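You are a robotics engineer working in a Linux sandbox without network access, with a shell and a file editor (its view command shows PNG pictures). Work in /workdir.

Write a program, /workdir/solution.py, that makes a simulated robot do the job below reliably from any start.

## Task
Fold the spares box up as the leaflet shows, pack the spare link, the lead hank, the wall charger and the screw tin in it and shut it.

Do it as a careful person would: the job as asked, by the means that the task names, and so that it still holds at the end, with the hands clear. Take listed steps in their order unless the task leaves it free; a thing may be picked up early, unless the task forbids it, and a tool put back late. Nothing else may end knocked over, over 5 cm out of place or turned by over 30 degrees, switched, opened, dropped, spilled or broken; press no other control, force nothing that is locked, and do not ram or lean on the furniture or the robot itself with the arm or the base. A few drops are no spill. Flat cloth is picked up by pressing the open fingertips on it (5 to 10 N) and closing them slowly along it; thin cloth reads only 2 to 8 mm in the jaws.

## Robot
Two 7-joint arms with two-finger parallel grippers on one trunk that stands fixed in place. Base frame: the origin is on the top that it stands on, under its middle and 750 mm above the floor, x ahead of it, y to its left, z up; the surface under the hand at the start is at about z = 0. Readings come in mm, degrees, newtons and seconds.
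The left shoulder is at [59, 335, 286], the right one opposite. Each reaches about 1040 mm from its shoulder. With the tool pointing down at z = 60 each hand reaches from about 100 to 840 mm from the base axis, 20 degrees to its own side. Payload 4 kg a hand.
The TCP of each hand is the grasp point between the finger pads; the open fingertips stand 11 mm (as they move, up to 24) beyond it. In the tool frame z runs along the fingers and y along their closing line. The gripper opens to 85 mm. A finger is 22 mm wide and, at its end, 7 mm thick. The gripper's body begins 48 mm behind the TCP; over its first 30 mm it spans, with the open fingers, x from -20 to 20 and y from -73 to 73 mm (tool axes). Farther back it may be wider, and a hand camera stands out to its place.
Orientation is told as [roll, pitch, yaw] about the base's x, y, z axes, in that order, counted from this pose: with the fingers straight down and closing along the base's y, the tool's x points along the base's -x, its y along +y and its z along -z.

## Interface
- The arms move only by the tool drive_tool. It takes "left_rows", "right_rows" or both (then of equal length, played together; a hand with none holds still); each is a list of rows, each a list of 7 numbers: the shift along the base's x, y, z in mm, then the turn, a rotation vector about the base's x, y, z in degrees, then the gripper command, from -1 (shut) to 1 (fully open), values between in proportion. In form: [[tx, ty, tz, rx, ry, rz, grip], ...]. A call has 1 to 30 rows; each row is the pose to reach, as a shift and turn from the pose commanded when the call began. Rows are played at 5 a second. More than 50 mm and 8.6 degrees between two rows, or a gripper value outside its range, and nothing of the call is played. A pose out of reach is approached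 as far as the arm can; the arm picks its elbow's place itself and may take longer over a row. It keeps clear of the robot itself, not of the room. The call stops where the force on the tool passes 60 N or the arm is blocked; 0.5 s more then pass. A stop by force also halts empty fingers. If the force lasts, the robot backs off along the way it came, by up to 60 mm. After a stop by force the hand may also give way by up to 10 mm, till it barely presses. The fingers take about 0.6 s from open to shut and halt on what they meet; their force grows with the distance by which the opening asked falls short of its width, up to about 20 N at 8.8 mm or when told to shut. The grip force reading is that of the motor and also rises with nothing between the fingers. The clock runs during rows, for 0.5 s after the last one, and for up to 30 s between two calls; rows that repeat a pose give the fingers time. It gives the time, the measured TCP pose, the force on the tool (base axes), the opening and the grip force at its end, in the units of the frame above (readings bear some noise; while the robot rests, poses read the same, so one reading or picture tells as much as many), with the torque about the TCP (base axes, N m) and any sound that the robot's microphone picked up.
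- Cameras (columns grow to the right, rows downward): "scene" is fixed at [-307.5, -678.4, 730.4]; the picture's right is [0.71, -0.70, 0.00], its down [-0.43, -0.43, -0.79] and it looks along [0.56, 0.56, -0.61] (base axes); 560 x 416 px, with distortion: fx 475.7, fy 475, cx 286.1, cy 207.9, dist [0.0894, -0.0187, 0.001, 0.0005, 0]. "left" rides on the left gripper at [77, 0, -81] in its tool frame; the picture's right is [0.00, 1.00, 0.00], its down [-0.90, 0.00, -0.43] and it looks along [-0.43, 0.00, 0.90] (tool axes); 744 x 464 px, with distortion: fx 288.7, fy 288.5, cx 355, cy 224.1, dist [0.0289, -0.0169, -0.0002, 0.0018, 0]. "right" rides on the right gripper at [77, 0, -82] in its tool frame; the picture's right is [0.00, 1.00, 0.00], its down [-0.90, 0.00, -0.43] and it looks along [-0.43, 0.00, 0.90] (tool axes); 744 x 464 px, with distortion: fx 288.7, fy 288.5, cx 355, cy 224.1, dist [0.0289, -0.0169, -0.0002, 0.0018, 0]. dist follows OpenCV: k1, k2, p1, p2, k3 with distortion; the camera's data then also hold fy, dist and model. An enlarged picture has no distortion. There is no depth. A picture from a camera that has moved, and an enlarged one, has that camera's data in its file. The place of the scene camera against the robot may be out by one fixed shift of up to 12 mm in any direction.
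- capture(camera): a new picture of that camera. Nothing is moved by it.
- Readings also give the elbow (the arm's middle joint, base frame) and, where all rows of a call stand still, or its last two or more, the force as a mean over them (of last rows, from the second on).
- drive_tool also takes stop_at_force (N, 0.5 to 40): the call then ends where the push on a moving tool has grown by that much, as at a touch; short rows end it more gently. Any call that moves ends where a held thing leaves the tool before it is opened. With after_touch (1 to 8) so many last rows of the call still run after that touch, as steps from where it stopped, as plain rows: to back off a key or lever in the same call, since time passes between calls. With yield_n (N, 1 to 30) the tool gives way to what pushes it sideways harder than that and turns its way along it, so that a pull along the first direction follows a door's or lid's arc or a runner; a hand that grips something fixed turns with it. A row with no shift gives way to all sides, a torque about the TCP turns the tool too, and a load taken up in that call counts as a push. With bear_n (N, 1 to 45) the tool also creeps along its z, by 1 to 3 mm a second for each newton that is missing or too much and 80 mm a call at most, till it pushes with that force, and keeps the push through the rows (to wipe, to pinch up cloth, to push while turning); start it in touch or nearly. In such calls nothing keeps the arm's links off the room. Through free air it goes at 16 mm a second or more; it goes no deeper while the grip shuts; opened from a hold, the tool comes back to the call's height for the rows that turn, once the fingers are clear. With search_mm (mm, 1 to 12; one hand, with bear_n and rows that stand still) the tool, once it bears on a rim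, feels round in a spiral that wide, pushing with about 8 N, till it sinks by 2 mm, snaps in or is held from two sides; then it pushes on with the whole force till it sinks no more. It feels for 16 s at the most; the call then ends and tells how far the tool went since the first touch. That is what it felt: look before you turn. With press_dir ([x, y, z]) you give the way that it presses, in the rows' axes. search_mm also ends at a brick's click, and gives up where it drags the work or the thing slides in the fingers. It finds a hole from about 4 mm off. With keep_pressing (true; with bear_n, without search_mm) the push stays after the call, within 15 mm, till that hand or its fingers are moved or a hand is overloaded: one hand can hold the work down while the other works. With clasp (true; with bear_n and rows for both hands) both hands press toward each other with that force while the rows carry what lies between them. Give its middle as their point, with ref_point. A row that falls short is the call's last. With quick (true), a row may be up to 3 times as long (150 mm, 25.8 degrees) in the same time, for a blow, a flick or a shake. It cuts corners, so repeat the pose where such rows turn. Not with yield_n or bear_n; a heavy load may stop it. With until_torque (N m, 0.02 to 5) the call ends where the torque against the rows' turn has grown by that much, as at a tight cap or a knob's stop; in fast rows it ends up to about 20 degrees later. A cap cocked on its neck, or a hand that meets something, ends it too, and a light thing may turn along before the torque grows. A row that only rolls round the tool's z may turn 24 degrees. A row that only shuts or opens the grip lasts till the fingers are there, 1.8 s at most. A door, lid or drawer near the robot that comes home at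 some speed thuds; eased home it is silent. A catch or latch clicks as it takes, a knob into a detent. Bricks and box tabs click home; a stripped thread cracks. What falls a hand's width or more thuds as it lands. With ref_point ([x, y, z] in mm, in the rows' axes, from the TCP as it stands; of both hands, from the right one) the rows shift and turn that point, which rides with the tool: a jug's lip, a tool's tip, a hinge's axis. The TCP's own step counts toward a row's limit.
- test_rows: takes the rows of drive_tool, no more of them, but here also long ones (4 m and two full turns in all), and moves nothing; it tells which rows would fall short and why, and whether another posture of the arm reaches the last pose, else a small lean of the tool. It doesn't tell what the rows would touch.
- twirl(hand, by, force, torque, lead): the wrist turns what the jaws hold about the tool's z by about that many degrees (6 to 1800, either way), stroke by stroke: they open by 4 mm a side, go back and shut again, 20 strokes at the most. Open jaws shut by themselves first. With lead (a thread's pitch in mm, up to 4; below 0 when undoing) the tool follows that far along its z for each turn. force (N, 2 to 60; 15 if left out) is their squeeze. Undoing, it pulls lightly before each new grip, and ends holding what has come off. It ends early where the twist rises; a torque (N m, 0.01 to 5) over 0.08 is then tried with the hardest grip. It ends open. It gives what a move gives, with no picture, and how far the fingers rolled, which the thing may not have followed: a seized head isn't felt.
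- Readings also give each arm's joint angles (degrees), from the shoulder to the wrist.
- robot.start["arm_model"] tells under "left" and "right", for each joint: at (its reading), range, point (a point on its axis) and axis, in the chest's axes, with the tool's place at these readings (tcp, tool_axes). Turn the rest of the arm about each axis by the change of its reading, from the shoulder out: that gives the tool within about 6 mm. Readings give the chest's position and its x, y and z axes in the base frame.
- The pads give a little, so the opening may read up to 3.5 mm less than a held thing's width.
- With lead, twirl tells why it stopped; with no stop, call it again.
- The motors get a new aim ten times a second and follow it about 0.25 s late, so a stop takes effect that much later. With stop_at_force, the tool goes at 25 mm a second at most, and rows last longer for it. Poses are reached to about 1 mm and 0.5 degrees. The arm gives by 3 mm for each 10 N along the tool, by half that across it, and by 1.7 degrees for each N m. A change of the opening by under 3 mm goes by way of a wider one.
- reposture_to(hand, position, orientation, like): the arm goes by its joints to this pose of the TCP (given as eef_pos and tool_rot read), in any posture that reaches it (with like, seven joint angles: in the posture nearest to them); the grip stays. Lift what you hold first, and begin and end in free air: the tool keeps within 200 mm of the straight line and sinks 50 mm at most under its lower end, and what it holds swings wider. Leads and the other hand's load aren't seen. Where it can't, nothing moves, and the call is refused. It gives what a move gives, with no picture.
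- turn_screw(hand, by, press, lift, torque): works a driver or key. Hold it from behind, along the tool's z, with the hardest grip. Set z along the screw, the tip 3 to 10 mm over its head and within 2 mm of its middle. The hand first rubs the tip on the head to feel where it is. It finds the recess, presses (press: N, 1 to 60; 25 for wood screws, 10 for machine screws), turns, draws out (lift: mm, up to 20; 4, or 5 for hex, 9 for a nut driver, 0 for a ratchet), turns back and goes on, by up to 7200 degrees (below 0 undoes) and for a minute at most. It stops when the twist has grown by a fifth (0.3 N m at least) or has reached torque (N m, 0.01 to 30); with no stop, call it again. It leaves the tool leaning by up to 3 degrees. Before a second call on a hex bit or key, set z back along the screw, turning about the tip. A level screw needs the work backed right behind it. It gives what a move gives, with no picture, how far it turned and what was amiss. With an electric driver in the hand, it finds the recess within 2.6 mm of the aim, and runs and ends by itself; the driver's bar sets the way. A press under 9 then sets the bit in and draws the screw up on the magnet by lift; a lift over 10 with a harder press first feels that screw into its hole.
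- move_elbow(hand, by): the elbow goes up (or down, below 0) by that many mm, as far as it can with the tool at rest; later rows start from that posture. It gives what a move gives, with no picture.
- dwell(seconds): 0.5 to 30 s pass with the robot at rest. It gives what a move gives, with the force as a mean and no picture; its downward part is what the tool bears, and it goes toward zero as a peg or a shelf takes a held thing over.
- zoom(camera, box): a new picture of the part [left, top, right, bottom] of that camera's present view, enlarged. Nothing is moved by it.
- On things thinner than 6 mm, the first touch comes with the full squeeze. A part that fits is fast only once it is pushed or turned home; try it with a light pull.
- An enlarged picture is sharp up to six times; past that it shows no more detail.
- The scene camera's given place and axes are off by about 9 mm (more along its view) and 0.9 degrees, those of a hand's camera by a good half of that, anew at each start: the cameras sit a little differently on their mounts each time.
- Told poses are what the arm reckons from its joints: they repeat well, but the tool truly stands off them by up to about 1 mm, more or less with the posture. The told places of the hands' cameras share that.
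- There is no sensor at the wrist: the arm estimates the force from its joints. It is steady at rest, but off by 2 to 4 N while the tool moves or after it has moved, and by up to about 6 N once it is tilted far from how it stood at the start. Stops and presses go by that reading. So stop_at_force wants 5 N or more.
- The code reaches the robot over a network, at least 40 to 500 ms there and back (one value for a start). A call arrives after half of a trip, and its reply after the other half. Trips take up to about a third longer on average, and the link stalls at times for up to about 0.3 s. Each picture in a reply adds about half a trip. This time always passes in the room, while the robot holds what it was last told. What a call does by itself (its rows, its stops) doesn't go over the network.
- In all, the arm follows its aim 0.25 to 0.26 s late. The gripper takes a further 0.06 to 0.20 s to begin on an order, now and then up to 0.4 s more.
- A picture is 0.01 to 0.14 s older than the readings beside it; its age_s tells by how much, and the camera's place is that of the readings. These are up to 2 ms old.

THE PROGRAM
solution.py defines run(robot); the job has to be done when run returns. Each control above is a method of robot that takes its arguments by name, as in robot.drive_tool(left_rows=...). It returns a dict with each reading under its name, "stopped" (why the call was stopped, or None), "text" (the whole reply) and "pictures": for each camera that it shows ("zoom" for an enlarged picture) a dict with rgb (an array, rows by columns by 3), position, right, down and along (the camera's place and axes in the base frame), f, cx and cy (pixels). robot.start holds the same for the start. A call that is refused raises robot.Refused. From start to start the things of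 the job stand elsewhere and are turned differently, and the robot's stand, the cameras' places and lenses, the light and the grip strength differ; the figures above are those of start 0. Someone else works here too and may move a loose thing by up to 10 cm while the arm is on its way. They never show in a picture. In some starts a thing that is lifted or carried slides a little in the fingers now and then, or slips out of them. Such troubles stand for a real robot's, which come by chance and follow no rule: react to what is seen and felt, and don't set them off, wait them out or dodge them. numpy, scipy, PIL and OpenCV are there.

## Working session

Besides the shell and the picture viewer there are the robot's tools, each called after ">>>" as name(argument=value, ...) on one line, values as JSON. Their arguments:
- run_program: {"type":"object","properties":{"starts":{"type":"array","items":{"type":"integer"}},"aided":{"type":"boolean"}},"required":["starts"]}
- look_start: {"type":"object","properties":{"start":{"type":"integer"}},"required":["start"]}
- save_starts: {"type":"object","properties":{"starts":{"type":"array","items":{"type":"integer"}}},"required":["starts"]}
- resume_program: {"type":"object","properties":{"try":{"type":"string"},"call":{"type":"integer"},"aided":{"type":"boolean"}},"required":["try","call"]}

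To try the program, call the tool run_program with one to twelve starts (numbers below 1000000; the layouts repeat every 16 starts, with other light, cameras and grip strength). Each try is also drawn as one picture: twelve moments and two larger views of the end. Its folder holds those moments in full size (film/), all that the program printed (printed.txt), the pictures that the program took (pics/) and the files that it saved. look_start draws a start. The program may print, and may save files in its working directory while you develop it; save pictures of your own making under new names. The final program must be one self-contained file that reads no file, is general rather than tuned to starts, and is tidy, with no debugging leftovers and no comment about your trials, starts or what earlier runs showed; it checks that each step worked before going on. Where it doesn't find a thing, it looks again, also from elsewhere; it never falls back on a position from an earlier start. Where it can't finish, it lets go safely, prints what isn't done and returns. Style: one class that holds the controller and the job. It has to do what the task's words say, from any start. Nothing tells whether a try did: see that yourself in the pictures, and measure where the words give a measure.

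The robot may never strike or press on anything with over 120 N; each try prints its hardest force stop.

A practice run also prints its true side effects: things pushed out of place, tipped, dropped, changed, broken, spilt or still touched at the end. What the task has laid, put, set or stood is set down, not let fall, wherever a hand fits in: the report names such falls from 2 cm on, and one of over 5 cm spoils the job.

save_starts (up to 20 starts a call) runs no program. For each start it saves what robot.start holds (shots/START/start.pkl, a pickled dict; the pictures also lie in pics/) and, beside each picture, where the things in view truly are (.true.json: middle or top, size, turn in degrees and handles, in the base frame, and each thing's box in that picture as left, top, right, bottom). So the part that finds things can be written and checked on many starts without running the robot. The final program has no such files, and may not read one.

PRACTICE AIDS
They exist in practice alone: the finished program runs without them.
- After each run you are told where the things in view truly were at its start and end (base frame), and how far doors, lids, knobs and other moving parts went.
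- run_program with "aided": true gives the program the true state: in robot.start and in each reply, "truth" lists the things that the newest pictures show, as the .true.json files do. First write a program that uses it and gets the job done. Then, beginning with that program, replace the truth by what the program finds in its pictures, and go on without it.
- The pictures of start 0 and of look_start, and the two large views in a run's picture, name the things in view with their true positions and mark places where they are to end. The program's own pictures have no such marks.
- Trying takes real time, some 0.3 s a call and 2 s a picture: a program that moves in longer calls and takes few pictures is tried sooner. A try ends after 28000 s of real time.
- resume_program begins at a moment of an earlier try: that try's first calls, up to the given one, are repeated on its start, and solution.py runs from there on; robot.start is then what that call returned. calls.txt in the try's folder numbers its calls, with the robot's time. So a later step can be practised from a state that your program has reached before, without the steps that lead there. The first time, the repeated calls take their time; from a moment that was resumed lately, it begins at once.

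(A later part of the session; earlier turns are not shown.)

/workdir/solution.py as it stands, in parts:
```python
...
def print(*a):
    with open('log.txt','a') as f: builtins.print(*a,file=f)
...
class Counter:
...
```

```bash
cd /workdir/src; cat c_ctl.py
```

```text
class BoxJob:
    """The controller of both arms and the job that it does."""

    def __init__(self, robot):
        self.robot = robot
        self.state = robot.start
        self.aim = {}                   # the pose last commanded to each hand
        for hand in HANDS:
            self.aim[hand] = np.array([0, 0, 0, 0, 0, 0, min(self.state[hand + '_gripper_width'], 85.0)])
            self.aim[hand] = self.measured(hand)
        self.heard = ''
        self.box = None                 # pose of the box
        self.angles = dict.fromkeys(CREASES, 0.0)
        self.things = {}                # pose of each thing that lies on the table
        self.doubtful = []              # those that showed only faintly
        self.leaflet = None
        self.wall_x = self.edge_x = np.inf
        self.loose = set()              # creases that have been bent and are not locked
        self.hoped = {}                 # the angles that the work since the last look should have left
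        self.seen = None                # the state at the last look
        self.balances = {}              # the colour balance of each camera
        self.mounts = self.home_errors = dict.fromkeys(HANDS, np.zeros(6))     # the cameras' errors
        self.packed = []
        self.load = None                # the hand that carries something
        self.shunned = []               # grips that have not worked
        self.height = TRAVEL_Z          # at which the hands pass over the box
        self.berth = 4                  # kept from the stand; it grows when the robot holds a move back

    # ------------------------------------------------------------------ moving the arms

    def measured(self, hand):
        yaw, *lean = yaw_and_lean(Rotation.from_euler('xyz', self.state[hand + '_tool_rot'], degrees=True).as_matrix() @ TOOL_DOWN)
        last = self.aim[hand]
        return np.array([*self.state[hand + '_eef_pos'], last[3] + wrap(yaw - last[3]), *lean, last[6]])

    def rows(self, hand, poses):
        start = self.aim[hand]
        turns = Rotation.from_matrix(tool_axes(poses) @ tool_axes(start).T).as_rotvec(degrees=True)
        return np.column_stack([poses[:, :3] - start[:3], turns, poses[:, 6] / 42.5 - 1]).tolist()

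    def go(self, hand, poses, step=35.0, **options):
        """Lead a hand along the poses. True if a touch that was asked for has ended the move."""
        return self.drive({hand: in_steps(self.aim[hand], poses, step)}, **options)

    def drive(self, paths, carrying=False, **options):
        """Lead one hand along its rows, or both along equally many."""
        moving, count = list(paths), max(map(len, paths.values()))
        paths = {hand: paths.get(hand, np.tile(self.aim[hand], (count, 1))) for hand in HANDS}
        while len(paths['left']):
            try:
                self.state = self.robot.drive_tool(**{hand + '_rows': self.rows(hand, paths[hand][:20]) for hand in moving}, **options)
            except self.robot.Refused as refusal:
                raise Trouble(f'the robot has refused a move ({refusal})') from refusal
            text, stopped = self.state['text'], self.state['stopped']
            self.heard += ' '.join(line for line in text.splitlines() if line.startswith('heard'))
            if not stopped and 'short by' not in text:
                self.aim = {hand: path[:20][-1] for hand, path in paths.items()}
                paths = {hand: path[20:] for hand, path in paths.items()}
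                continue
            moving = HANDS if stopped else moving
            self.aim.update({hand: self.measured(hand) for hand in moving})
            if not stopped:
                self.berth += 3 * ("robot's body" in text)
                raise Trouble('an arm cannot reach its pose')
            if 'held thing left' not in stopped:
                if 'stop_at_force' in options:
                    return True
                raise Trouble(stopped)
            if carrying:
                raise Slipped('the hand has lost what it held')
            row = int(stopped.split('row ')[1].split()[0]) - 1      # only the card has slid off a pad: go on
            for hand, path in paths.items():
                self.aim[hand][6] = path[row, 6]
                paths[hand] = np.vstack([np.linspace(self.aim[hand], path[row], 4)[1:-1], path[row:]])
        return False

    def free_room(self, balls):
        """For each set of balls, its least distance from the robot's stand, the wall or the leaflet."""
        room = np.minimum(from_stand(balls) - self.berth, self.wall_x - balls[..., 0])
        if self.leaflet is not None:
            room = np.minimum(room, from_leaflet(balls, self.leaflet))
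        return (room - balls[..., 3]).min(-1)

    def room(self, hand, poses, balls=None):
        """For each pose, the least room round the hand or before the end of the arm's range."""
        poses = np.atleast_2d(poses)
        line = arm_line(hand, poses)
        yaw = SIGN[hand] * poses[:, 3] - np.degrees(np.arctan2(line[:, 1], line[:, 0]))
        span = np.linalg.norm(line, axis=1)
        more_yaw = np.interp(span, (300, 380), (28, 0))     # a folded arm gains it by swinging its elbow
        return np.min([self.free_room(hand_balls(poses) if balls is None else balls),
                       span - REACH[0], REACH[1] - span, yaw - YAW_RANGE[0], YAW_RANGE[1] + more_yaw - yaw], axis=0)

    def arm_balls(self, hand):
        """Balls that enclose a whole arm as it stands."""
        joints = [SHOULDER * [1, SIGN[hand], 1], np.array(self.state[hand + '_elbow']), wrists(self.aim[hand])]
        links = np.vstack([np.linspace(a, b, 9) for a, b in zip(joints, joints[1:])])
        return np.vstack([hand_balls(self.aim[hand])[0], np.column_stack([links, np.full(len(links), 50)])])

    def card_balls(self, above):
        """Balls along the edges of the card, as far as it stands above a height, in the box frame."""
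        points = np.vstack([along_outline(panel, 12) for panel in panels(self.angles)])
        points = np.vstack([points[points[:, 2] > above], [0, 0, -1000]])
        return np.column_stack([points, np.full(len(points), 6)])

    def box_balls(self, above):
        return to_base(self.card_balls(above), self.box)

    def clearance(self, hand, poses, others):
        """The least room along a route, some more balls counted."""
        path = in_steps(poses[0], poses, 25)
        balls = hand_balls(path)
        return min(self.room(hand, path, balls).min(), gaps(balls, np.vstack(others)).min())

    @staticmethod
    def home(hand, place=HOME):
        return np.array(place, float) * [1, SIGN[hand], 1, SIGN[hand], 1, SIGN[hand], 1]

    def routes(self, hand, start, goal):
        """Routes by the joints between two poses in free air, those with room first."""
        others = np.vstack([self.arm_balls(OTHER[hand]), *([] if self.box is None else [self.box_balls(5)])])

        def least_room(balls):
            return min(self.free_room(balls).min(), gaps(balls, others).min())

        enough = min(least_room(hand_balls([start, goal])), 16) - 3
        stops = [None, *itertools.product((250, 170, 330), SIGN[hand] * np.array([110, 200, 20, -80]))]
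        tight = []
        for stop, rise, sink in itertools.product(stops, (0, 240, 340), (0, 240, 340)):
            up, over = changed(start, z=max(rise, start[2])), changed(goal, z=max(sink, goal[2]))
            poses = [start, up, *([changed(pose, x=stop[0], y=stop[1]) for pose in (up, over)] if stop else []), over, goal]
            poses = [start] + [pose for last, pose in zip(poses, poses[1:]) if np.abs(pose - last)[:6].max() > 1]
            joints = [self.state[hand + '_joint angles']] + [posture(hand, pose) for pose in poses[1:]]
            room = min((least_room(swing_balls(hand, *poses[k:k + 2], joints[k:k + 2])) for k in range(len(poses) - 1)), default=enough)
            if room >= enough:
                yield poses[1:]
            elif room > min(enough, 0) - 5:
                tight.append((room, poses[1:]))
        yield from (poses for _, poses in sorted(tight, key=lambda route: -route[0]))

    def travel(self, hand, goal):
        """Go straight up, across by the joints, so that the elbow keeps its place, and straight down."""
        if np.abs(self.aim[hand] - goal).max() < 2:
            return
        if self.aim[hand][2] < self.height - 1:
            up = changed(self.aim[hand], z=self.height)
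            self.go(hand, [up, changed(up, opening=goal[6])], 45)
        over = changed(goal, z=max(goal[2], self.height))
        for _ in range(4):
            for route in itertools.islice(self.routes(hand, self.aim[hand], over), 6):
                if not route or self.swing(hand, route[0]):
                    break
            else:
                raise Trouble(f'the {hand} hand has no free way')
            if all(self.swing(hand, pose) for pose in route[1:]):
                return np.abs(self.aim[hand] - goal).max() > 0.1 and self.go(hand, [over, goal], 45)
        raise Trouble(f'the {hand} hand has no free way')

    def swing(self, hand, pose):
        """Go to a pose by the joints. False if the robot will not."""
        orientation = Rotation.from_matrix(tool_axes(pose) @ TOOL_DOWN).as_euler('xyz', degrees=True)
        try:
            self.state = self.robot.reposture_to(hand=hand, position=pose[:3].tolist(), orientation=orientation.tolist(),
                                                 like=posture(hand, pose).tolist())
        except self.robot.Refused:
            return False
        self.aim[hand] = changed(pose, opening=self.aim[hand][6])
        if self.state['stopped']:
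            self.aim = {each: self.measured(each) for each in HANDS}
            raise Trouble(self.state['stopped'])
        return True

    def go_home(self, *hands):
        """Take the hands to their waiting places; one that is hemmed in by the other goes second."""
        first, *others = hands or sorted(HANDS, key=lambda hand: self.aim[hand][2])
        try:
            self.travel(first, self.home(first))
        except Trouble:
            self.travel(OTHER[first], self.home(OTHER[first], PARKS[-1]))
            others = first, OTHER[first]
        for hand in others:
            self.travel(hand, self.home(hand))

    def make_way(self, hand, path):
        """Take the other hand out of the way of this one's path."""
        balls = hand_balls([*path, *[changed(pose, z=self.height) for pose in path]])
        places = [self.home(OTHER[hand], place) for place in PARKS]
        self.travel(OTHER[hand], max(places, key=lambda place: min(gaps(hand_balls(place), balls).min(), 40)))

    # ------------------------------------------------------------------ working on the box

    def footprint(self):
        """Points round the card as it now stands, in the box frame."""
        corners = np.vstack([panel[:, :2] for panel in panels(self.angles)])
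        return along_outline(cv2.convexHull(corners.astype(np.float32))[:, 0], 12)

    def box_room(self, footprint, box):
        points = to_base(footprint, box)
        room = self.wall_x - points[:, 0].max()
        if self.leaflet is not None:
            room = min(room, outside(points, self.leaflet, LEAFLET).min())
        return room

    def choices(self, work):
        """Each way to do the work with all its poses, and the holds that stay out of its way."""
        holds = work.holds
        if work.swept is not None:
            card = self.card_balls(holds[:, 2].min() - 17)
            holds = holds[gaps(hand_balls(holds), np.vstack([card, *work.swept])) > -1]
        hold_balls = hand_balls(holds)
        choices = []
        for cost, strokes in work.ways:
            poses = np.vstack(strokes)
            poses = np.vstack([poses, *[changed(poses[k], z=max(z, poses[k, 2])) for k in (0, -1) for z in (90, 170)]])
            poses = poses[np.unique(np.round(poses / 9), axis=0, return_index=True)[1]]
            apart = gaps(hold_balls, hand_balls(poses))
            push = strokes[0][-1][:2] - strokes[0][0][:2]
            lever = np.abs((holds[:, :2] - strokes[0][0][:2]) @ spin(push, 90)) / (np.linalg.norm(push) + 0.1)
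            costs = cost + 0.4 * np.hypot(holds[:, 4], holds[:, 5]) + 0.15 * lever
            keep = apart > 5
            presses = work.presses
            if presses is not None:
                presses = presses[gaps(hand_balls(presses), hand_balls(strokes[-1])) > 5]
            if keep.any() and (presses is None or len(presses)):
                choices.append((costs[keep], strokes, poses, holds[keep], hold_balls[keep], apart[keep], presses))
        return choices

    def cast(self, choices, box, margin):
        """The best (hand, strokes, hold, press) with the box at this pose, or None."""
        best, top = None, -np.inf
        for costs, strokes, poses, holds, hold_balls, apart, presses in choices:
            for hand in HANDS:
                path = placed(hand, poses, box)
                room, press = self.room(hand, path).min(), None
                if presses is not None and room >= margin:
                    pressing = placed(OTHER[hand], presses, box)
                    rooms = np.minimum(self.room(OTHER[hand], pressing), SIGN[hand] * (path[0, 1] - pressing[:, 1]) - 60)
                    awkward = 0.3 * np.abs(presses[:, 5]) + 3 * np.abs(sin(presses[:, 3])) + 0.01 * np.abs(pressing[:, 3])
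                    pick = np.argmax(np.minimum(rooms, 14) - awkward)
                    room, press = min(room, rooms[pick]), presses[pick]
                if room < margin:
                    continue
                held = placed(OTHER[hand], holds, box)
                own_side = (SIGN[hand] * wrists(path)[:, 1]).min() - SIGN[hand] * wrists(held)[:, 1] - 40
                rooms = np.min([self.room(OTHER[hand], held, to_base(hold_balls, box)), apart + 3, own_side], axis=0)
                scores = np.minimum(np.minimum(rooms, room), 14) - costs + 0.15 * min(SIGN[hand] * path[0, 1], 0)
                scores -= 0.01 * (np.abs(held[:, 3]) + abs(path[0, 3]))
                scores[rooms < margin] = -np.inf
                if scores.max() > top:
                    best, top = (hand, strokes, holds[scores.argmax()], press), scores.max()
        return best

    def stage_for(self, cast, wanted):
        """The box pose nearest to the wanted one at which the work can be done."""
        footprint = self.footprint()
        for margin, step in ((6, 10), (3, 5)):
            shifts = np.array(list(itertools.product(range(-100, 101, step), range(-90, 91, step), (0, -8, 8, -16, 16))), float)
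            for shift in shifts[np.argsort(np.linalg.norm(shifts * [1, 1, 3], axis=1), kind='stable')]:
                box = wanted + shift
                if self.box_room(footprint, box) >= margin + 2 and cast(box, margin):
                    return box
        raise Trouble('there is no room to work on the box')

    def set_up(self, work, wanted):
        """Bring the box to where the work can be done and clear the table round it."""
        choices = self.choices(work)

        def cast_at(box, margin):
            rooms = [self.room(hand, placed(hand, np.vstack(strokes), box)).min() for hand, strokes in work.together.items()]
            return min(rooms, default=margin) >= margin and self.cast(choices, box, margin)

        for _ in range(7):
            cast = abs(wrap(self.box[2] - wanted[2])) < 90 and cast_at(self.box, 1)
            if not cast:
                self.move_box(self.stage_for(cast_at, wanted))
            elif not self.clear_table([self.box], hand_balls(placed(cast[0], np.vstack(cast[1]), self.box))):
                return cast
            self.see()
        raise Trouble('the box does not come to rest where it can be worked on')

    def perform(self, work, wanted):
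        """One hand holds the box down while the other makes the strokes."""
        hand, strokes, hold, press = self.set_up(work, wanted)
        holder = OTHER[hand]
        hold = placed(holder, hold, self.box)
        self.travel(holder, changed(hold, z=hold[2] + 100))
        self.check_box(holder)
        self.press(holder, hold, 34)
        self.travel(hand, placed(hand, strokes[0][0], self.box))
        box, anchor = self.box, self.measured(holder)[:2]
        self.expect(work.outcome)
        held = len(strokes) - work.alone
        for stroke in strokes[:held]:
            self.go(hand, placed(hand, stroke, self.box))
            self.box = box + np.append(self.measured(holder)[:2] - anchor, 0)     # it slides with the holder
        if work.alone:
            self.let_go(holder)
        for stroke in strokes[held:]:
            self.go(hand, placed(hand, stroke, self.box))
        if press is not None:
            self.press_tabs(hand, press)
        if work.together:
            self.join_in(holder, work.together)
        self.go_home(hand, holder)

    def expect(self, angles):
        self.loose |= set(angles)
        self.hoped.update(angles)

    def let_go(self, holder):
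        """Take the hand that bears on the front wall off it, and away from the lid."""
        hold = self.aim[holder]
        top = self.measured(holder)[2]
        self.go(holder, [*[changed(hold, z=z) for z in np.linspace(hold[2], top + 2, 4)[1:]],
                         changed(hold, x=hold[0] - 8, z=top + 5), changed(hold, x=hold[0] - 8, z=top + 25)])

    def press(self, hand, pose, force):
        """Come down on what lies under the fingertips at this pose and bear on it."""
        self.go(hand, [changed(pose, z=pose[2] + dz) for dz in (20, 10, 3, -2, -7)])
        self.bear(hand, force)

    def bear(self, hand, force):
        """Make a hand that presses down press with this force."""
        missing = force - self.state[hand + '_wrist_force'][2]
        self.go(hand, [changed(self.aim[hand], z=self.aim[hand][2] - np.clip(missing / STIFFNESS, -3, 9))])

    def move_box(self, goal, sides=SIDES):
        """Pinch a raised side, which squares it, and slide the box; to turn it round, lift it over the things."""
        swing = wrap(goal[2] - self.box[2])
        raised = [SIGN[name] for name in sides if self.angles[name + ' side'] > 55]
        if not raised:
            return self.drag_box(goal)
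        lift = 36 if abs(swing) > 90 else 0
        height = 27 if self.packed else 12
        best, top = None, -np.inf
        for swing in ([swing, swing - 360 * np.sign(swing)] if lift else [swing]):
            boxes = self.box_path(goal, swing)
            for hand, side, u, yaw, lean in itertools.product(HANDS, raised, (35, 0, -30), (0, 180), (0, 10, -10)):
                grip = tip_pose([u, side * SIDE, height], yaw, (lean, 0))
                path = np.array([placed(hand, grip, box) for box in boxes])
                path[:, 3] = path[0, 3] + boxes[:, 2] - boxes[0, 2]
                from_lid = gaps(hand_balls([changed(grip, z=z, opening=36) for z in range(50, 200, 25)]), self.card_balls(66)).min()
                room = min(self.room(hand, [changed(pose, opening=36) for pose in path]).min(), from_lid + 4)
                score = min(room, 20) - 0.4 * abs(lean) - 0.05 * abs(u - 35)
                if room > 0 and score > top:
                    best, top = (hand, grip, side, boxes, path), score
        if best is None:
            raise Trouble('no hand can move the box')
        hand, grip, side, boxes, path = best
        if self.clear_table(boxes[-1:] if lift else boxes):
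            return
        crease = 'left side' if side > 0 else 'right side'
        lean_out = 12 * cos(self.angles[crease])

        def astride(pose, box, opening):
            shift = spin([0, side * (opening / 12 + lean_out / 2)], box[2])
            return changed(pose, x=pose[0] + shift[0], y=pose[1] + shift[1], opening=opening)

        self.make_way(hand, path)
        self.travel(hand, changed(astride(path[0], boxes[0], 36), z=path[0, 2] + 100))
        self.check_box(hand)
        if crease in self.loose:
            self.expect({crease: 84})
        self.go(hand, [astride(path[0], boxes[0], 36)])
        self.go(hand, [astride(path[0], boxes[0], 18), path[0], path[0], path[0]])
        width = self.state[hand + '_gripper_width']
        if not 0.5 < width < 7:
            self.go(hand, [changed(path[0], opening=36)])
            self.go_home(hand)
            raise Trouble('the hand has missed the side of the box')
        path[:, 2] += lift
        end = changed(path[-1], z=path[-1, 2] - lift)
        self.go(hand, [*path, end], 15, carrying=True)
        self.box = np.array(goal, float)
        self.go(hand, [astride(end, goal, 18), astride(end, goal, 36), astride(end, goal, 36)])
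        self.go_home(hand)

    def box_path(self, goal, swing):
        """Box poses on the way to the goal. A long swing is made first, away from the robot's stand."""
        end = self.box[2] + swing
        keys = [self.box, *([(*self.box[:2], end)] if abs(swing) > 90 else []), (*goal[:2], end)]
        return np.vstack([np.linspace(a, b, int(np.abs(np.subtract(b, a)).max() / 6) + 2) for a, b in zip(keys, keys[1:])])

    def drag_box(self, goal):
        """Press both fingertips on the flat blank and slide it."""
        goal = np.array([*goal[:2], self.box[2] + np.clip(wrap(goal[2] - self.box[2]), -10, 10)])
        boxes = self.box_path(goal, goal[2] - self.box[2])
        if self.clear_table(boxes):
            return
        options = [(hand, np.array([placed(hand, tip_pose([u, 0, CARD - 4], yaw, opening=60), box) for box in boxes]))
                   for hand in HANDS for u in (45, 0) for yaw in (0, 180)]
        hand, path = max(options, key=lambda option: min(self.room(*option).min(), 20))
        self.make_way(hand, path)
        self.travel(hand, changed(path[0], z=path[0, 2] + 100))
        self.check_box(hand)
        self.go(hand, [*[changed(path[0], z=path[0, 2] + dz) for dz in (20, 10, 4)], *path])
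        self.box = goal
        self.go_home(hand)
```

```bash
cd /workdir/src; cat d_ops.py
```

```text
    # ------------------------------------------------------------------ the strokes of each fold

    @staticmethod
    def across(crease, out, camera):
        """A maker of poses whose outer pad (or inner one) is x outside a crease and z above the table."""
        out = np.array(out, float)
        yaw = np.degrees(np.arctan2(out[1], out[0])) + 90 * camera

        def at(x, z, opening=60, lean=4.8, pad=1):
            return tip_pose([*(crease + x * out), z], yaw, lean * out, opening, pad * out)
        return at

    @staticmethod
    def prise(at, width, bite, attempt):
        """Strokes that press a pad on a panel's edge and take it up by friction, half way."""
        low = -2 - attempt
        return [[at(width + 6, z) for z in (9, 3, low, low)] + [at(width + x, low + min(x, 0) / 15) for x in np.linspace(3, -bite, 7)],
                [at((width - bite) * cos(a), (width - 3) * sin(a) + np.interp(a, (0, 20), (low, -0.8)) - bite / 15)
                 for a in (4, 10, 17, 24, 31, 38, 45)]]

    def panel_work(self, creases, out, width, r, most, bite, attempt, spots, outcome):
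        """Prise a panel up, get under it and bend it far over, so that it springs back to upright."""
        ways = []
        for (rank, crease), camera in itertools.product(enumerate(creases), (1, -1)):
            at = self.across(crease, out, camera)

            def over(a):
                push = np.interp(a, (most - 25, most), (0, 7))
                return at(r * cos(a) + 1.5 * sin(a), 1.5 + r * sin(a) - 1.5 * cos(a) - push, 46)

            ways.append((rank, [
                *self.prise(at, width, bite + 2 * attempt, attempt),
                [at(0.8 * width, 0.45 * width), at(width + 4, 8), at(width + 5, 3, 46), at(width + 5, 2, 46)],
                [at(width * cos(a) - 2, max(2, width * sin(a) - 11), 46) for a in range(20, 81, 10)] + [at(1.5, r - 2, 46)],
                [*map(over, np.linspace(100, most - 28, 4)), *[over(most - a) for a in (20, 13, 6, 0, 0, 0)]],
                [*map(over, np.linspace(most - 15, 90, 5)), at(12, r, 46), at(14, r + 22, 46)]]))
        return Work(ways, holds_at(spots), outcome)

    def side_work(self, name, attempt=0):
        side = SIGN[name]
        return self.panel_work([(u, side * SIDE) for u in (45, 20, -20, -45)], (0, side), WALL, 33, 168, 14, attempt,
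                               [(u, -side * 50, CARD) for u in (-20, 0, 20)],
                               {f'{name} side': 82, f'{name} front ear': -37, f'{name} back ear': -37})

    def wing_work(self, name, attempt):
        side = SIGN[name]
        return self.panel_work([(u, side * WING) for u in (176, 160)], (0, side), WING_WIDTH, 21, 102, 15, attempt,
                               [(u, -side * 50, CARD) for u in (165, 185)], {f'{name} lid wing': 46})

    def flap_work(self, attempt):
        return self.panel_work([(END + WALL + LID, v) for v in (30, -30, 50, -50)], (1, 0), FLAP_WIDTH, 22.5, 175, 24, attempt,
                               [(160, v, CARD) for v in (-50, -25, 0, 25, 50)], {'lid flap': 90})

    def ear_work(self, side, end):
        """Sweep an ear round, right up to the side, so that it springs back to square.

        The pad starts low and rises as it goes: else the side tips in and the ear digs into the card."""
        most = 160 if end > 0 else 152
        start = self.angles[ear_name(side, end)] - 16
        keys = np.array([(-62, 25, 41, 8), (-30, 28, 22, 8), (0, 40, 1, 9), (30, 39, -15, 14), (60, 28, -27, 20), (90, 13, -32, 24)])
        ways = []
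        for tilt, yaw in itertools.product(((0, 3), (0, -3), (0, -8), (9, -6), (-9, -6), (14, -9), (-14, -9)), (0, 180)):
            def at(along, out, z, opening):
                return tip_pose([end * (EAR + along), side * (99 + out), z], yaw, (tilt[0], side * tilt[1]), opening, (0, side))

            def pad(a):
                return at(*[np.interp(a, keys[:, 0], keys[:, k]) for k in (1, 2, 3)], 36)

            def shut(a):
                return at(35 * cos(a), 1 - 35 * sin(a), 24, 0)

            ways.append((0.4 * abs(tilt[0]) - 0.5 * tilt[1], [
                [*map(pad, np.linspace(start, 90, 11)), *map(shut, (68, 68, *np.linspace(80, most, 6)))],
                [*map(shut, range(most, 34, -20))]]))
        return Work(ways, holds_at([(u, -side * v, CARD) for u in (0, 25, -25) for v in (45, 62)]), {ear_name(side, end): 86})

    def front_work(self, strokes, places, outcome):
        ways = [(0, strokes(self.across((-END, side * v), (-1, 0), camera)))
                for v, side, camera in itertools.product(places, (1, -1), (1, -1))]
        return Work(ways, holds_at([(u, v, CARD) for u in (0, 18) for v in (0, -25, 25, -55, 55)]), outcome)

    def curl_work(self, attempt):
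        """Fold the inner wall flat onto the front wall, so that it springs back to a right angle.

        Pushing along the inner wall as it rises makes its own crease give way, not the wall top's."""
        def strokes(at):
            return [self.prise(at, FRONT_WIDTH, 16, attempt)[0],
                    [at(x, z, 60, lean) for x, z, lean in ((63.5, 1, 4.5), (63, 3.5, 3), (62.5, 6.5, 0))],
                    [at(x, z, 60, lean) for x, z, lean in ((61.5, 9, -3), (60, 12, -6))],
                    [at(x, z, 60, lean) for x, z, lean in ((58, 15, -9), (55.5, 18, -12))],
                    [at(x, z, 60, lean) for x, z, lean in ((53, 21, -14), (50, 23.5, -14))],
                    [at(x, z, 60, lean) for x, z, lean in ((46, 26, -14), (42, 27, -14))],
                    [at(x, z, 60, lean) for x, z, lean in ((58, 24, -7), (74, 16, 0), (82, 10, 0))],
                    [at(*p, 60, 0) for p in ((72, 10), (66, 13), (61, 18), (56, 24), (51, 27))],
                    [at(*p, 60, 0) for p in ((46, 28), (40, 27), (34, 25))],
                    [at(*p, 60, 0) for p in ((29, 22), (25, 18), (22, 13))],
                    [at(*p, 60, 0) for p in ((20, 9), (19, 6))],
                    [at(*p, 60, 0) for p in ((21, 15), (28, 30), (42, 34), (56, 34))]]
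        return self.front_work(strokes, (32, 22, 10), {'front wall': 0, 'wall top': 3, 'inner wall': 80})

    def roll_work(self, attempt):
        """Raise the front wall, roll the inner wall over the ears and pinch the two together."""
        width = WALL + 6 * cos(self.angles['wall top'])

        def strokes(at):
            return [[at(width + 10, 20, 68), at(width + 10, 5, 68), *self.prise(at, width, 11, attempt)[0][3:]],
                    self.prise(at, width, 11, attempt)[1],
                    [at(x, z, 60, lean) for x, z, lean in ((20, 28, 7), (15, 31, 9), (11, 34, 12), (8, 37, 15), (5, 39, 18),
                                                           (3, 41, 20), (1, 42, 22), (-1, 42.5, 23))],
                    [at(-1, 42.5, opening, 23) for opening in (55, 50, 45, 40, 36, 32, 29, 29, 29)],
                    [at(*p) for p in ((0, 40, 29, 21), (1, 37, 29, 18), (2, 34, 29, 14), (2, 32, 29, 9))],
                    [at(*p) for p in ((2, 30, 29, 4), (2, 27, 29, 0), (2, 24, 29, 0), (2, 21, 29, 0))],
                    [at(*p, 0) for p in ((2, 18, 26), (2, 15, 23), (2, 13, 19), (2, 12, 16))],
                    [at(2, 12, 12, 0), at(1, 12, 8, 0)],
                    [at(-4.5, 12, 0, 0)] * 3]
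        presses = [tip_pose([-END, side * v, RIM], yaw, (0, side * lean))
                   for side, v, yaw, lean in itertools.product((1, -1), (50, 70, 80), range(0, 360, 90), (0, 7, 14, -7))]
        return self.front_work(strokes, (45, 34, 56), TRAY)._replace(presses=np.array(presses))

    def press_tabs(self, hand, press):
        """While one hand pinches the front wall, the other presses on its top till the tabs click."""
        for _ in range(3):
            if self.state[hand + '_gripper_width'] > 13:
                self.go(hand, [self.aim[hand]] * 6)
        if not 4 < self.state[hand + '_gripper_width'] < 22:
            raise Trouble('the inner wall has not rolled over')
        presser = OTHER[hand]
        u, v = from_base(self.measured(hand), self.box)
        press = placed(presser, changed(press, x=u + 2), self.box)
        self.travel(presser, changed(press, z=press[2] + 12))
        self.heard = ''
        self.go(presser, [changed(press, z=press[2] + dz) for dz in (4, 0, -4, -8)])
        pinch = self.aim[hand]
        for force in (42, 48, 51, 51, 51):
            if self.heard.count('click') < 2:
                self.bear(presser, force)
                self.go(hand, [changed(pinch, opening=self.state[hand + '_gripper_width'] + 3)] * 2)
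                self.go(hand, [pinch, pinch, changed(pinch, z=pinch[2] - 4)])
        if self.heard.count('click') < 2:
            raise Trouble('the tabs have not clicked')
        top = placed(hand, tip_pose([u, v, RIM], pinch[3] - self.box[2]), self.box)
        self.go(hand, [changed(pinch, opening=24)] * 2 + [changed(top, z=top[2] + 10, opening=w) for w in (24, 0, 0)])
        self.go(hand, [changed(top, z=top[2] + dz) for dz in (3, -2, -6, -9, -9, 0, 10)])

    @staticmethod
    def on_lid(slope, wall, along=LID, inward=-CARD / 2):
        """A point of the lid, as its distance beyond the back crease and its height."""
        return spin((WALL, 0), wall) + spin((along, inward), slope) + (0, CARD / 2)

    def lift_work(self, attempt):
        """Pinch the flap and swing the lid up, so that the back wall's crease is the first to give way."""
        start, bent = self.angles['back wall'], self.angles['lid']
        ways = []
        for v, camera in itertools.product((30, -30, 55, -55), (1, -1)):
            at = self.across((END, v), (1, 0), camera)

            def held(wall, opening=0, above=0):
                return at(*self.on_lid(wall + bent, wall, LID + 1, 11 + above), opening, max(-wall - bent, -36), 0)

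            ways.append((0, [[held(start, 30, 30), held(start, 30), held(start, 14), *[held(start)] * 3],
                             [held(wall) for wall in np.linspace(start, 68 + 8 * attempt, 16)],
                             [held(wall) for wall in range(62, 25, -6)],
                             [held(26, 20), held(26, 36), held(26, 36, 30)]]))
        return Work(ways, holds_at([(-END + 2, v, RIM) for v in (80, -80, 55, -55)]), {'back wall': 22, 'lid': 2})

    def raise_work(self, _):
        """Push the lifted lid upright from behind; it springs back half way."""
        start, bent = self.angles['back wall'], self.angles['lid']
        ways = []
        for v in (0, 30, -30):
            def at(wall, behind=0):
                x, z = self.on_lid(wall + bent, wall)
                return tip_pose([END + x + FINGER / 2 + behind, v, max(z - 36, 6)], 0)

            ways.append((abs(v) / 4, [[at(start, 14), *map(at, np.linspace(start, 90, 16))], [*map(at, range(82, 41, -8)), at(42, 6)]]))
        return Work(ways, holds_at([(-END + 2, v, RIM) for v in (80, -80, 55, -55)]), {'back wall': 37, 'lid': 2})

    def tuck_work(self):
        """Push the lid up and over, then bring it down with both hands, each with a finger outside a wing.

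        The wings spring outward against the sides, and that is what holds the lid down."""
        bent = self.angles['lid']
        start = self.angles['back wall'] + bent

        def at(side, slope, squeeze=0, behind=0, above=0):
            wall = min(slope - bent, 90)
            x, z = self.on_lid(slope, wall, 87) if slope > 90 else self.on_lid(slope, wall) - (0, np.interp(slope, (30, 90), (50, 36)))
            along, inward = np.array([[cos(slope), 0, sin(slope)], [-sin(slope), 0, cos(slope)]])
            reach = np.interp(slope, (70, 120, 152, 168), (0, 1, 1, 0))
            jaw = reach * (16 * along + (13.5 + 3 * squeeze) * inward) + [0, side * (60 - 19 * squeeze), 0]   # from pad to pad
            opening = 63.5 - 16.5 * squeeze
            tilt = np.interp(slope, (70, 120, 130, 148), (0, 22, 22, 13))
            across = side * jaw / np.linalg.norm(jaw)
            wide = np.cross(across, [-sin(tilt), 0, -cos(tilt)])
            axes = np.column_stack([wide, across, np.cross(wide, across)])
            axes /= np.linalg.norm(axes, axis=0)
            ahead, back = np.array([[edge, -side * opening / 2, tip_length(opening)] for edge in (11, -11)]) @ axes.T
            tcp = [END + x + behind, side * 47, max(z, 4) + above] - ahead - inward * max((back - ahead) @ inward, 0)
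            return np.array([*tcp, *yaw_and_lean(axes), opening])

        ways = [(0, [[at(side, start, behind=12), *[at(side, slope) for slope in np.linspace(start, 130, 22)]]]) for side in (1, -1)]
        together = {hand: [[at(side, 130, behind=6, above=6), at(side, 130)],
                           [at(side, 130, squeeze) for squeeze in (0.2, 0.4, 0.6, 0.8, 1, 1, 1)],
                           [at(side, slope, 1) for slope in range(132, 153, 2)],
                           [at(side, 152, squeeze) for squeeze in (0.8, 0.6, 0.4, 0.2, 0, 0)],
                           [at(side, slope) for slope in (155, 158, 161, 164, 164)],
                           [at(side, 164, above=above) for above in (2, 4, 7, 10, 14, 18, 24, 40)]] for hand, side in SIGN.items()}
        swept = [(END + x, v, z, 0) for slope in range(90, 135, 7) for width in (0, 26) for v in np.linspace(-85, 85, 18)
                 for x, z in [self.on_lid(slope, 90, *spin((width, 0), self.angles['lid flap']) + (LID, 0))]]
        holds = [tip_pose([-END - 1.5, v, RIM], 0, (-6, 0)) for v in (60, -60, 76, -76)]
        return Work(ways, np.array(holds), {**SHUT, 'lid': 72}, [swept], together=together)

    def join_in(self, holder, strokes):
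        """The hand that held the box down goes to the lid, and both make their strokes together."""
        first = placed(holder, strokes[holder][0], self.box)
        self.let_go(holder)
        self.go(holder, [changed(self.aim[holder], z=self.height), changed(first[0], z=self.height), *first])
        for k in range(1, len(strokes[holder])):
            if self.drive({hand: placed(hand, strokes[hand][k], self.box) for hand in HANDS}, stop_at_force=25):
                raise Trouble('the wings have met the sides')

    def close_work(self):
        """Press the lid home. The flap slides down the fingers that hold the front wall, and so gets behind it."""
        start = self.angles['back wall'] + self.angles['lid']
        ways = []
        for v, yaw in itertools.product((50, -50, 30, -30), (0, 180)):
            def at(slope, above=0, wall=90):
                x, z = self.on_lid(slope, wall, 74)
                return tip_pose([END + x - FINGER / 2, v, z + above], yaw)

            ways.append((0.05 * (50 - abs(v)), [
                [at(min(start, 170), 14), *map(at, np.linspace(min(start, 170), 173, 9))],
                [*map(at, (175, 177, 179)), *[at(180, -push, 93) for push in (1, 2.5, 2.5, 2.5)]],
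                [at(180, above, 93) for above in (-1, 1, 3, 6, 20)]]))
        holds = [tip_pose([-END, v, RIM], 0) for v in (60, -60, 72, -72)]
        return Work(ways, np.array(holds), SHUT, None, alone=2)
```

```bash
cd /workdir/src; cat e_things.py f_look.py
```

```text
    # ------------------------------------------------------------------ carrying the things

    def way_out(self, name, others):
        """The least shift along the table that takes a thing clear of the robot, the wall and the leaflet."""
        shifts = np.array([[(*spin((far, 0), a), 0, 0) for a in range(0, 360, 20)] for far in range(0, 90, 6)])
        bodies = thing_balls(name, self.things[name]) + shifts[:, :, None]
        apart = gaps(bodies, others)
        rooms = np.where(apart >= min(apart[0, 0], 0), self.free_room(bodies), -np.inf)
        far = np.minimum(rooms.max(1), 12).argmax()
        return shifts[far, rooms[far].argmax(), :2]

    def plan_carry(self, name, goals):
        """The best (hand, poses, width) to take a thing to one of the goals (x, y, angle, z), or None."""
        length, width, height = THINGS[name][0]
        start = self.things[name]
        others = [self.box_balls(20), *[thing_balls(other, pose) for other, pose in self.things.items() if other != name]]
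        near, tall = [*others, self.box_balls(0)], self.box_balls(CARRY_Z - 2)
        out = self.way_out(name, np.vstack(near))
        if length == width:
            grips = [(0, a, width) for a in range(0, 360, 30)]
        elif length < 60:
            grips = [(0, a, length if a % 180 else width) for a in range(0, 360, 90)]
        else:
            grips = [(u, a, width) for a in (0, 180) for u in (0, 14, -14, 28, -28)]
        leans = itertools.product((0, 10, 20, 27, 34, 41, 48, 55, -10, -20, -27, -34, -41, -48, -55), (0, 7, 14, 21, -7, -14, -21))
        options = []
        for hand, (u, a, span), lean in itertools.product(HANDS, grips, leans):
            rise = span / 2 * abs(sin(lean[1]))     # of the upper fingertip over the middle
            z = max(height / 4, 4 + rise) + 0.1 * abs(lean[0])
            if z + rise > height - 5:
                continue
            grip = tip_pose([u, 0, z], a, spin(lean, a), span)
            take = placed(hand, grip, start)
            way_in = [changed(take, opening=span + 16, z=z) for z in (take[2], TRAVEL_Z)]
            body = hand_balls(way_in[0])[0]
            room = min(self.room(hand, way_in).min(), (body[:, 2] - body[:, 3])[body[:, 3] > 12].min())
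            room = min(room, self.clearance(hand, way_in, near)) if room > -4 else room
            cost = 0.3 * abs(lean[0]) + 0.7 * abs(lean[1]) + 0.3 * abs(u) + 0.01 * np.linalg.norm(self.home(hand)[:2] - take[:2])
            cost += 0.3 * (span - width) + 12 * sum(hand == other and np.abs(take - pose)[3:6].max() < 13 for other, pose in self.shunned)
            if room > -4:
                options.append((2 * min(room, 12) - cost, cost, room, hand, grip, take, span, a))
        best, top = None, -np.inf
        for bound, cost, room, hand, grip, take, span, a in sorted(options, key=lambda option: -option[0]):
            if bound <= top:
                break
            room = min(room, *[from_pole(hand, changed(take, z=z)) - 12 for z in (take[2], TRAVEL_Z)])
            in_hand = from_base(start, take[[0, 1, 3]])
            for goal, flip in itertools.product(goals if room > -4 else (), (0, 180)):
                if bound <= top:
                    break
                end = np.array([*goal[:2], goal[2] + flip - (a if length == width else 0)])
                put = placed(hand, grip, end) + [0, 0, goal[3] - 1, 0, 0, 0, 0]
                drawn = take + [*out, 3, 0, 0, 0, 0]
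                up, over = (changed(pose, z=take[2] + CARRY_Z) for pose in (drawn, put))
                beside = to_base([from_base(put, self.box)[0], np.sign(from_base(take, self.box)[1]) * 165], self.box)
                ways = [[up, over]] + [[up, changed(pose, x=beside[0], y=beside[1]), over] for pose in (over, up)]
                for way in ways:
                    path = in_steps(up, way, 25)
                    for pose in path:       # the lean turns with the hand, so that the thing stays level
                        pose[4:6] = spin(take[4:6], pose[3] - take[3])
                    load = np.vstack([thing_balls(name, (*to_base(in_hand, pose[[0, 1, 3]]), start[2] + pose[3] - take[3]), CARRY_Z)
                                      for pose in path])
                    least = min(room, self.clearance(hand, [*path, put], [tall]), gaps(load, tall),
                                self.clearance(hand, [changed(put, opening=span + 10)], others) + 6,
                                self.free_room(load))
                    score = 2 * min(least, 12) - cost - 0.01 * abs(put[3] - take[3]) - 0.5 * (len(way) - 2)
                    if least > -4 and score > top:
                        best, top = (hand, np.array([take, drawn, *path, put]), span), score
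        return best

    def carry(self, name, goals):
        """Take a thing and set it down at one of the goals, or else where it can be taken anew."""
        if name not in self.things:
            raise Trouble(f'the {name} is not to be seen')
        for _ in range(4):
            plan = self.plan_carry(name, goals) or self.plan_carry(name, self.free_spots(name, [self.box]))
            if plan is None:
                raise Trouble(f'no hand can carry the {name}')
            hand, path, span = plan
            self.shunned.append((hand, path[0].copy()))
            self.make_way(hand, path)
            self.travel(hand, changed(path[0], z=120, opening=span + 16))
            pose, clear = seek_thing([self.view(hand)], name, self.things[name][:2], (110, 110))
            shift = np.linalg.norm(pose[:2] - self.things[name][:2])
            if clear < (FAINT if shift < 25 else 1):
                raise Trouble(f'the {name} is no longer where it was seen')
            if shift < 3.5 and abs(wrap(pose[2] - self.things[name][2], 180)) < 5:
                break
            self.shunned.pop()
            self.things[name] = pose
        else:
            raise Trouble(f'the {name} does not stay where it was seen')
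        take = changed(path[0], opening=span + 16)
        self.go(hand, [changed(take, z=take[2] + 26)])
        if self.go(hand, [take], stop_at_force=15):
            raise Trouble(f'a finger has met something beside the {name}')
        path[:, 6] = 0
        self.go(hand, [path[0]] * 4)
        held = self.state[hand + '_gripper_width']
        if not 0.6 * span < held < span + 6:
            self.go(hand, [take] * 3)
            raise Trouble(f'the hand has missed the {name}')
        self.load = hand
        self.go(hand, path[1:-1], 25, carrying=True)
        if abs(self.state[hand + '_gripper_width'] - held) > 6:
            raise Slipped(f'the {name} has slipped')
        self.go(hand, [changed(path[-1], z=path[-1, 2] + 24)], carrying=True)
        self.set_down(hand, path[-1, 2])
        self.shunned = []
        self.go_home(hand)

    def set_down(self, hand, z):
        """Lower what the hand holds until it stands, then let go of it."""
        self.go(hand, [changed(self.aim[hand], z=z)], carrying=True, stop_at_force=10)
        self.load = None
        self.go(hand, [changed(self.aim[hand], opening=min(self.state[hand + '_gripper_width'] + 11, 85))] * 3)

    def card_zone(self, boxes):
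        """Balls along the outline of the card at these poses, as high as the things' middles."""
        points = np.vstack([to_base(self.footprint(), box) for box in boxes])
        return np.column_stack([points, np.full((len(points), 2), (10, 0))])

    def free_spots(self, name, boxes):
        """Places on the table for a thing, nearest first, that leave room for the box at these poses."""
        taken = np.vstack([self.card_zone([*boxes, self.box]), *[thing_balls(*item) for item in self.things.items()]])
        spots = []
        for spot in itertools.product(range(150, int(self.edge_x) - 70, 25), range(-300, 301, 15), (0, 90), [0]):
            body = thing_balls(name, spot)
            if gaps(body, taken) > 35 and np.abs(body[:, 1] - boxes[-1][1]).min() > 200 and self.box_room(body[:, :2], np.zeros(3)) > 60:
                spots.append(spot)
        return sorted(spots, key=lambda spot: np.linalg.norm(self.things[name][:2] - spot[:2]))[:16]

    def clear_table(self, boxes, balls=None):
        """Lay aside what the box would meet at these poses, or the fingers. True if there was any."""
        now, then = (self.card_zone(poses) for poses in ([self.box], boxes))
        for name, pose in self.things.items():
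            body = thing_balls(name, pose)
            in_the_way = gaps(body, then) < min(3, gaps(body, now) - 1) or (balls is not None and gaps(body, balls) < 0)
            if in_the_way and name not in self.packed + self.doubtful and self.plan_carry(name, spots := self.free_spots(name, boxes)):
                self.carry(name, spots)
                return True
        return False

    # ------------------------------------------------------------------ looking

    def to_view(self, hand, picture):
        if hand not in self.balances:
            self.balances[hand] = colour_balance(hand, picture)
        at_home = np.abs(self.aim[hand] - self.home(hand)).max() < 2
        return remounted(make_view(hand, picture, self.balances[hand]), self.mounts[hand] + at_home * self.home_errors[hand])

    def view(self, hand):
        return self.to_view(hand, self.robot.capture(camera=hand)['pictures'][hand])

    def views_from(self, place):
        for hand in HANDS:
            self.travel(hand, self.home(hand, place))
        return [self.view(hand) for hand in HANDS]

    def box_view(self, view):
        """A view enlarged round the box."""
        raised_lid = [(END, side * SIDE, WALL + LID) for side in (1, -1) if 'lid' in self.loose]
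        pixels = project(view, to_base(np.vstack([*panels(self.angles), *panels({**self.angles, **self.hoped}), *raised_lid]), self.box))
        part = np.clip([pixels.min(0) - 20, pixels.max(0) + 20], 0, view.white.shape[::-1])
        return self.to_view(view.hand, self.robot.zoom(camera=view.hand, box=part.astype(int).ravel().tolist())['pictures']['zoom'])

    def survey(self):
        """Find the blank, the end of the table and the leaflet, and learn how the cameras sit."""
        farthest = max(self.aim[hand][0] for hand in HANDS)
        for hand in HANDS:
            self.go(hand, [changed(self.aim[hand], z=max(self.aim[hand][2], HOME[2]))])
        self.go_home()
        views = []
        for place in LOOKOUTS:
            views += self.views_from(place)
            box, _, errors = fit_card(views, seek_box(views, self.angles, range(-180, 180, 4)), self.angles, (16, 12, 8, 5, 3), shift=5)
            if len(views) > 2 and card_score([remounted(view, errors[view.hand]) for view in views], box, self.angles).mean() > 0.4:
                break
        else:
            raise Trouble('the flat blank is not to be seen')
        self.box = box
        self.see_room(views, farthest)
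        self.calibrate()
        self.see_room([remounted(view, self.mounts[view.hand]) for view in views], farthest)

    def see_room(self, views, farthest):
        """A wall stands at the table's end, unless a hand has been beyond it."""
        self.edge_x = seek_edge(views[:2], self.box)
        self.wall_x = self.edge_x + 14 if self.edge_x > farthest else np.inf
        self.leaflet = seek_leaflet(views, self.box, self.edge_x)

    def calibrate(self):
        """Close views of the blank from three sides tell its pose and the errors of the cameras' mounts.
        What is left of the errors at the waiting places is told by a view of it from there."""
        views = []
        for hand, yaw in itertools.product(HANDS, (0, 120, 240)):
            poses = np.array([(x, self.box[1] + y, 190, SIGN[hand] * yaw, 0, 0, 0) for y in (0, 30, -30, 60, -60) for x in (200, 230, 170)])
            rooms = np.minimum(self.room(hand, poses), 20)
            if rooms.max() > 5:
                self.make_way(hand, [poses[rooms.argmax()]])
                self.travel(hand, poses[rooms.argmax()])
                views.append(self.view(hand))
        self.box, _, self.mounts = fit_card(views, self.box, self.angles, (24, 16, 12, 8, 8, 5, 5, 3, 3), shift=5)
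        self.go_home()
        views = [self.box_view(view) for view in self.views_from(HOME)]
        self.home_errors = fit_card(views, self.box, self.angles, (12, 8, 5, 3, 3), slip=0, shift=3)[2]

    def see(self):
        """Look at the box and at the things that are not packed, unless nothing has moved since the last look."""
        self.go_home()
        if self.state is not self.seen:
            views = self.views_from(HOME)
            self.see_box(views)
            self.see_things(views)
            self.go_home()
            self.seen = self.state

    def see_box(self, views):
        """Seek the box where it was, then all over the table, then from elsewhere."""
        box, angles, fit = read_box([self.box_view(view) for view in views], self.box, self.angles, self.hoped, self.loose)
        for place in LOOKOUTS:
            if fit < 0.45:
                views = self.views_from(place)
                rough = seek_box(views, self.angles, self.box[2] + np.arange(-180, 180, 4))
                other = read_box(views, rough, self.angles, self.hoped, self.loose)
                box, angles, fit = other if other[2] > fit + 0.1 else (box, angles, fit)
        if fit < 0.25:
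            raise Trouble('the box is not to be seen')
        self.box, self.angles, self.hoped = box, angles, {}

    def see_things(self, views):
        """Seek the things that are not packed; those that do not show clearly are sought from elsewhere."""
        self.things = {name: self.things[name] for name in self.packed}
        best = {name: FAINT for name in THINGS if name not in self.packed}
        for place in LOOKOUTS:
            missing = [name for name in best if best[name] < 1]
            views = self.views_from(place) if missing and place is not HOME else views
            for name in missing:
                pose, clear = seek_thing(views, name, *WORK_AREA)
                if clear > best[name]:
                    self.things[name], best[name] = pose, clear
        self.doubtful = [name for name in best if best[name] < 1]

    def check_box(self, hand):
        """With a hand over the box, make sure that it still lies where it was seen."""
        if card_score([self.view(hand)], self.box, self.angles, reach=12).mean() < 0.22:
            raise Trouble('the box has moved')
```

```bash
cd /workdir/src; cat g_job.py; cd ..; ls runs | tail -12; cat mk2.sh sm.sh
```

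```text
    # ------------------------------------------------------------------ the job

    def back_off(self):
        """After trouble: put down what is held, free the fingers and take both hands away."""
        widths = {hand: self.state[hand + '_gripper_width'] for hand in HANDS}
        if self.load and widths[self.load] > 1:
            try:
                self.set_down(self.load, 10)
            except Slipped:
                pass
        for hand in sorted(HANDS, key=widths.get, reverse=True):    # a hand that holds the box down leaves last
            if self.aim[hand][2] < self.height + 40 and widths[hand] > 1:
                on_card = not self.load and self.box is not None and outside(self.aim[hand], self.box, (400, 2 * SIDE + 40)) < 0
                self.go(hand, [changed(self.measured(hand), opening=min(widths[hand] + (36 if on_card else 11), 85))] * 4)
            if self.aim[hand][2] < self.height + 40:
                self.go(hand, [changed(self.aim[hand], z=max(self.aim[hand][2] + 30, self.height))])
        self.load = None
        self.go_home()

    def until(self, what, done, act, tries=5):
        """Look, and act until the look shows that the step is done."""
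        troubled = False
        for attempt in range(tries + 1):
            try:
                if troubled:
                    self.back_off()
                troubled = False
                self.see()
                if done():
                    return
                if attempt < tries:
                    act(attempt)
            except Trouble as trouble:
                print(f'While trying to {what}: {trouble}.')
                troubled = True
        raise Trouble(f'could not {what}')

    def stage(self, x, facing=0):
        """The box pose to start from when a place for some work is sought."""
        y = 35.0
        if self.leaflet is not None and self.leaflet[0] > 0:
            near = np.abs(self.leaflet[1]) - LEAFLET[1] / 2
            y = -np.sign(self.leaflet[1]) * max(y, 180 - near)
        return np.array([min(x, self.wall_x - 274), y, facing], float)

    def fold(self, name, least, work, wanted):
        """Work on a crease until it stays bent by an angle."""
        def act(attempt):
            for side in SIDES if name == 'front wall' else ():      # the sides must stand square for the roll
                self.move_box(self.box, [side])
                self.see()
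            self.perform(work(attempt), wanted)

        self.until(f'fold the {name}', lambda: self.angles[name] + (name == 'inner wall') * self.angles['wall top'] >= least, act)

    def fold_tray(self):
        self.see()
        wanted = self.stage(222, 0 if abs(wrap(self.box[2])) < 90 else 180)
        order = sorted(SIDES, key=lambda name: not self.cast(self.choices(self.side_work(name)), self.box, 2))
        for name in order:
            self.fold(f'{name} side', 74, lambda attempt: self.side_work(name, attempt), wanted)
        for name in order[::-1]:
            self.fold(f'{name} back ear', 80, lambda _: self.ear_work(SIGN[name], 1), wanted)
            self.fold(f'{name} front ear', 55, lambda _: self.ear_work(SIGN[name], -1), wanted)
        self.fold('inner wall', 55, self.curl_work, wanted)
        self.fold('front wall', 84, self.roll_work, wanted)
        self.angles.update(TRAY)
        self.loose.clear()

    def fold_lid(self):
        wanted = self.stage(min(160, self.edge_x - 208))
        for name in SIDES:
            self.fold(f'{name} lid wing', 35, lambda attempt: self.wing_work(name, attempt), wanted)
        self.fold('lid flap', 60, self.flap_work, wanted)

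    def pack(self):
        for name in THINGS:
            self.until(f'pack the {name}', lambda: name in self.things and self.fits(name, self.things[name], 0),
                       lambda _: self.carry(name, self.places_in_box(name)), 8)
            self.packed.append(name)

    def fits(self, name, pose, margin):
        """Whether a thing at this pose lies in the tray, clear of its walls and of what is packed."""
        balls = thing_balls(name, pose)
        inside = (np.abs(from_base(balls, self.box) - (2, 0)) + balls[:, 3:] < (END - 2 - margin, SIDE - margin)).all()
        return inside and all(gaps(balls, thing_balls(other, self.things[other])) > margin - 8 for other in self.packed)

    def places_in_box(self, name):
        """A thing's own place in the box or, if something has come to lie there, the nearest free ones."""
        own = THINGS[name][1]
        places = sorted(itertools.product(range(-34, 40, 8), range(-70, 71, 10), (0, 90)), key=lambda place: np.hypot(*np.subtract(place, own)[:2]))
        goals = [(*to_base(place[:2], self.box), self.box[2] + place[2], CARD) for place in (own, *places)]
        return goals[:1] if self.fits(name, goals[0], 4) else [goal for goal in goals if self.fits(name, goal, 9)][:12]

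    def shut(self):
        def slope():
            return self.angles['back wall'] + self.angles['lid']

        def act(_):
            if slope() > 140:
                self.perform(self.close_work(), self.stage(215))
                self.state = self.robot.dwell(seconds=8)      # a lid that will not stay down rises meanwhile
            else:
                self.perform(self.tuck_work(), self.stage(215))

        self.fold('back wall', 12, self.lift_work, self.stage(175))
        self.height = TRAVEL_Z + 65
        self.fold('back wall', 29, self.raise_work, self.stage(165))
        self.until('shut the lid', lambda: self.angles['back wall'] > 83 and slope() > 176, act, 8)

    def do(self):
        """Do the whole job, or let go and tell what is left."""
        steps = [('find the box', self.survey), ('fold the tray', self.fold_tray), ("fold the lid's wings and flap", self.fold_lid),
                 ('pack the things', self.pack), ('shut the box', self.shut)]
        try:
            while steps:
                steps[0][1]()
                steps.pop(0)
            print('The box is folded, packed and shut.')
        except Trouble as trouble:
            print(f'Giving up: {trouble}. Not done: {", ".join(step for step, _ in steps)}.')
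            with contextlib.suppress(Trouble):
                self.back_off()


def run(robot):
    BoxJob(robot).do()
082_start72
082_start76
082_start77
082_start78
088_start1005
088_start1022
088_start1032
088_start1049
088_start1079
088_start1091
088_start71
088_start72
#!/bin/bash
cd /workdir/src; cat [a-y]_*.py z_dev.py "$@" > ../solution.py; python3 -m pyflakes ../solution.py 2>/dev/null | head
#!/bin/bash
# summary of a run number
for d in /workdir/runs/$1_start*; do echo -n "#### ${d##*_}: "; grep -E "^==|While|GAVE|END|REFUSED|click|Traceback|Error" $d/log.txt $d/printed.txt -h | cut -c1-110 | sed -E 's/ call [0-9]+//; s/== (fold|pack) the //; s/.*click.*/CLICK/; s/While trying to [a-z ]*: /!/; s/\{.*//' | uniq -c | sed -E 's/^ *1 //; s/^ *//' | tr '\n' '|' | sed -E 's/(left|right) (side|back ear|front ear|lid wing)\|/./g' | cut -c1-700; echo; done
```

```bash
cd /workdir; cp solution.py /tmp/dev_build.py; cd src; cat [a-y]_*.py > ../solution.py; cd ..; python3 - <<'E'
import ast,re
src=open('solution.py').read()
t=ast.parse(src)
names=set(re.findall(r'\w+',src))
import collections
cnt=collections.Counter(re.findall(r'\w+',src))
for n in ast.walk(t):
    if isinstance(n,(ast.FunctionDef,ast.ClassDef)) and cnt[n.name]<2: print('unused',n.name)
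    if isinstance(n,ast.Assign):
        for x in ast.walk(n.targets[0]):
            if isinstance(x,ast.Name) and cnt[x.id]<2: print('unused',x.id)
print(max(len(l) for l in src.splitlines()), len(src.splitlines()))
print([l for l in src.splitlines() if re.search(r'truth|open\(|pickle|debug|imwrite',l)])
E
python3 -c "import solution"; mkdir -p src_bak12; cp src/*.py src_bak12/; cp solution.py src_bak12/final_v2.py; grep -n -E "spare link|While|things" runs/088_start71/log.txt | cut -c1-260 | head -40
```

```text
unused __init__
148 1672
[]
293:== pack the spare link call 348
294:  carry spare link [ 85 209 158] ('right', array([  85. ,  209. ,   28.3, -202. ,    0. ,    0. ,   19. ]), array([190.5,   3. ,  30.3, -86.7,   0. ,   0. ,  19. ])) cpu 1.4
```

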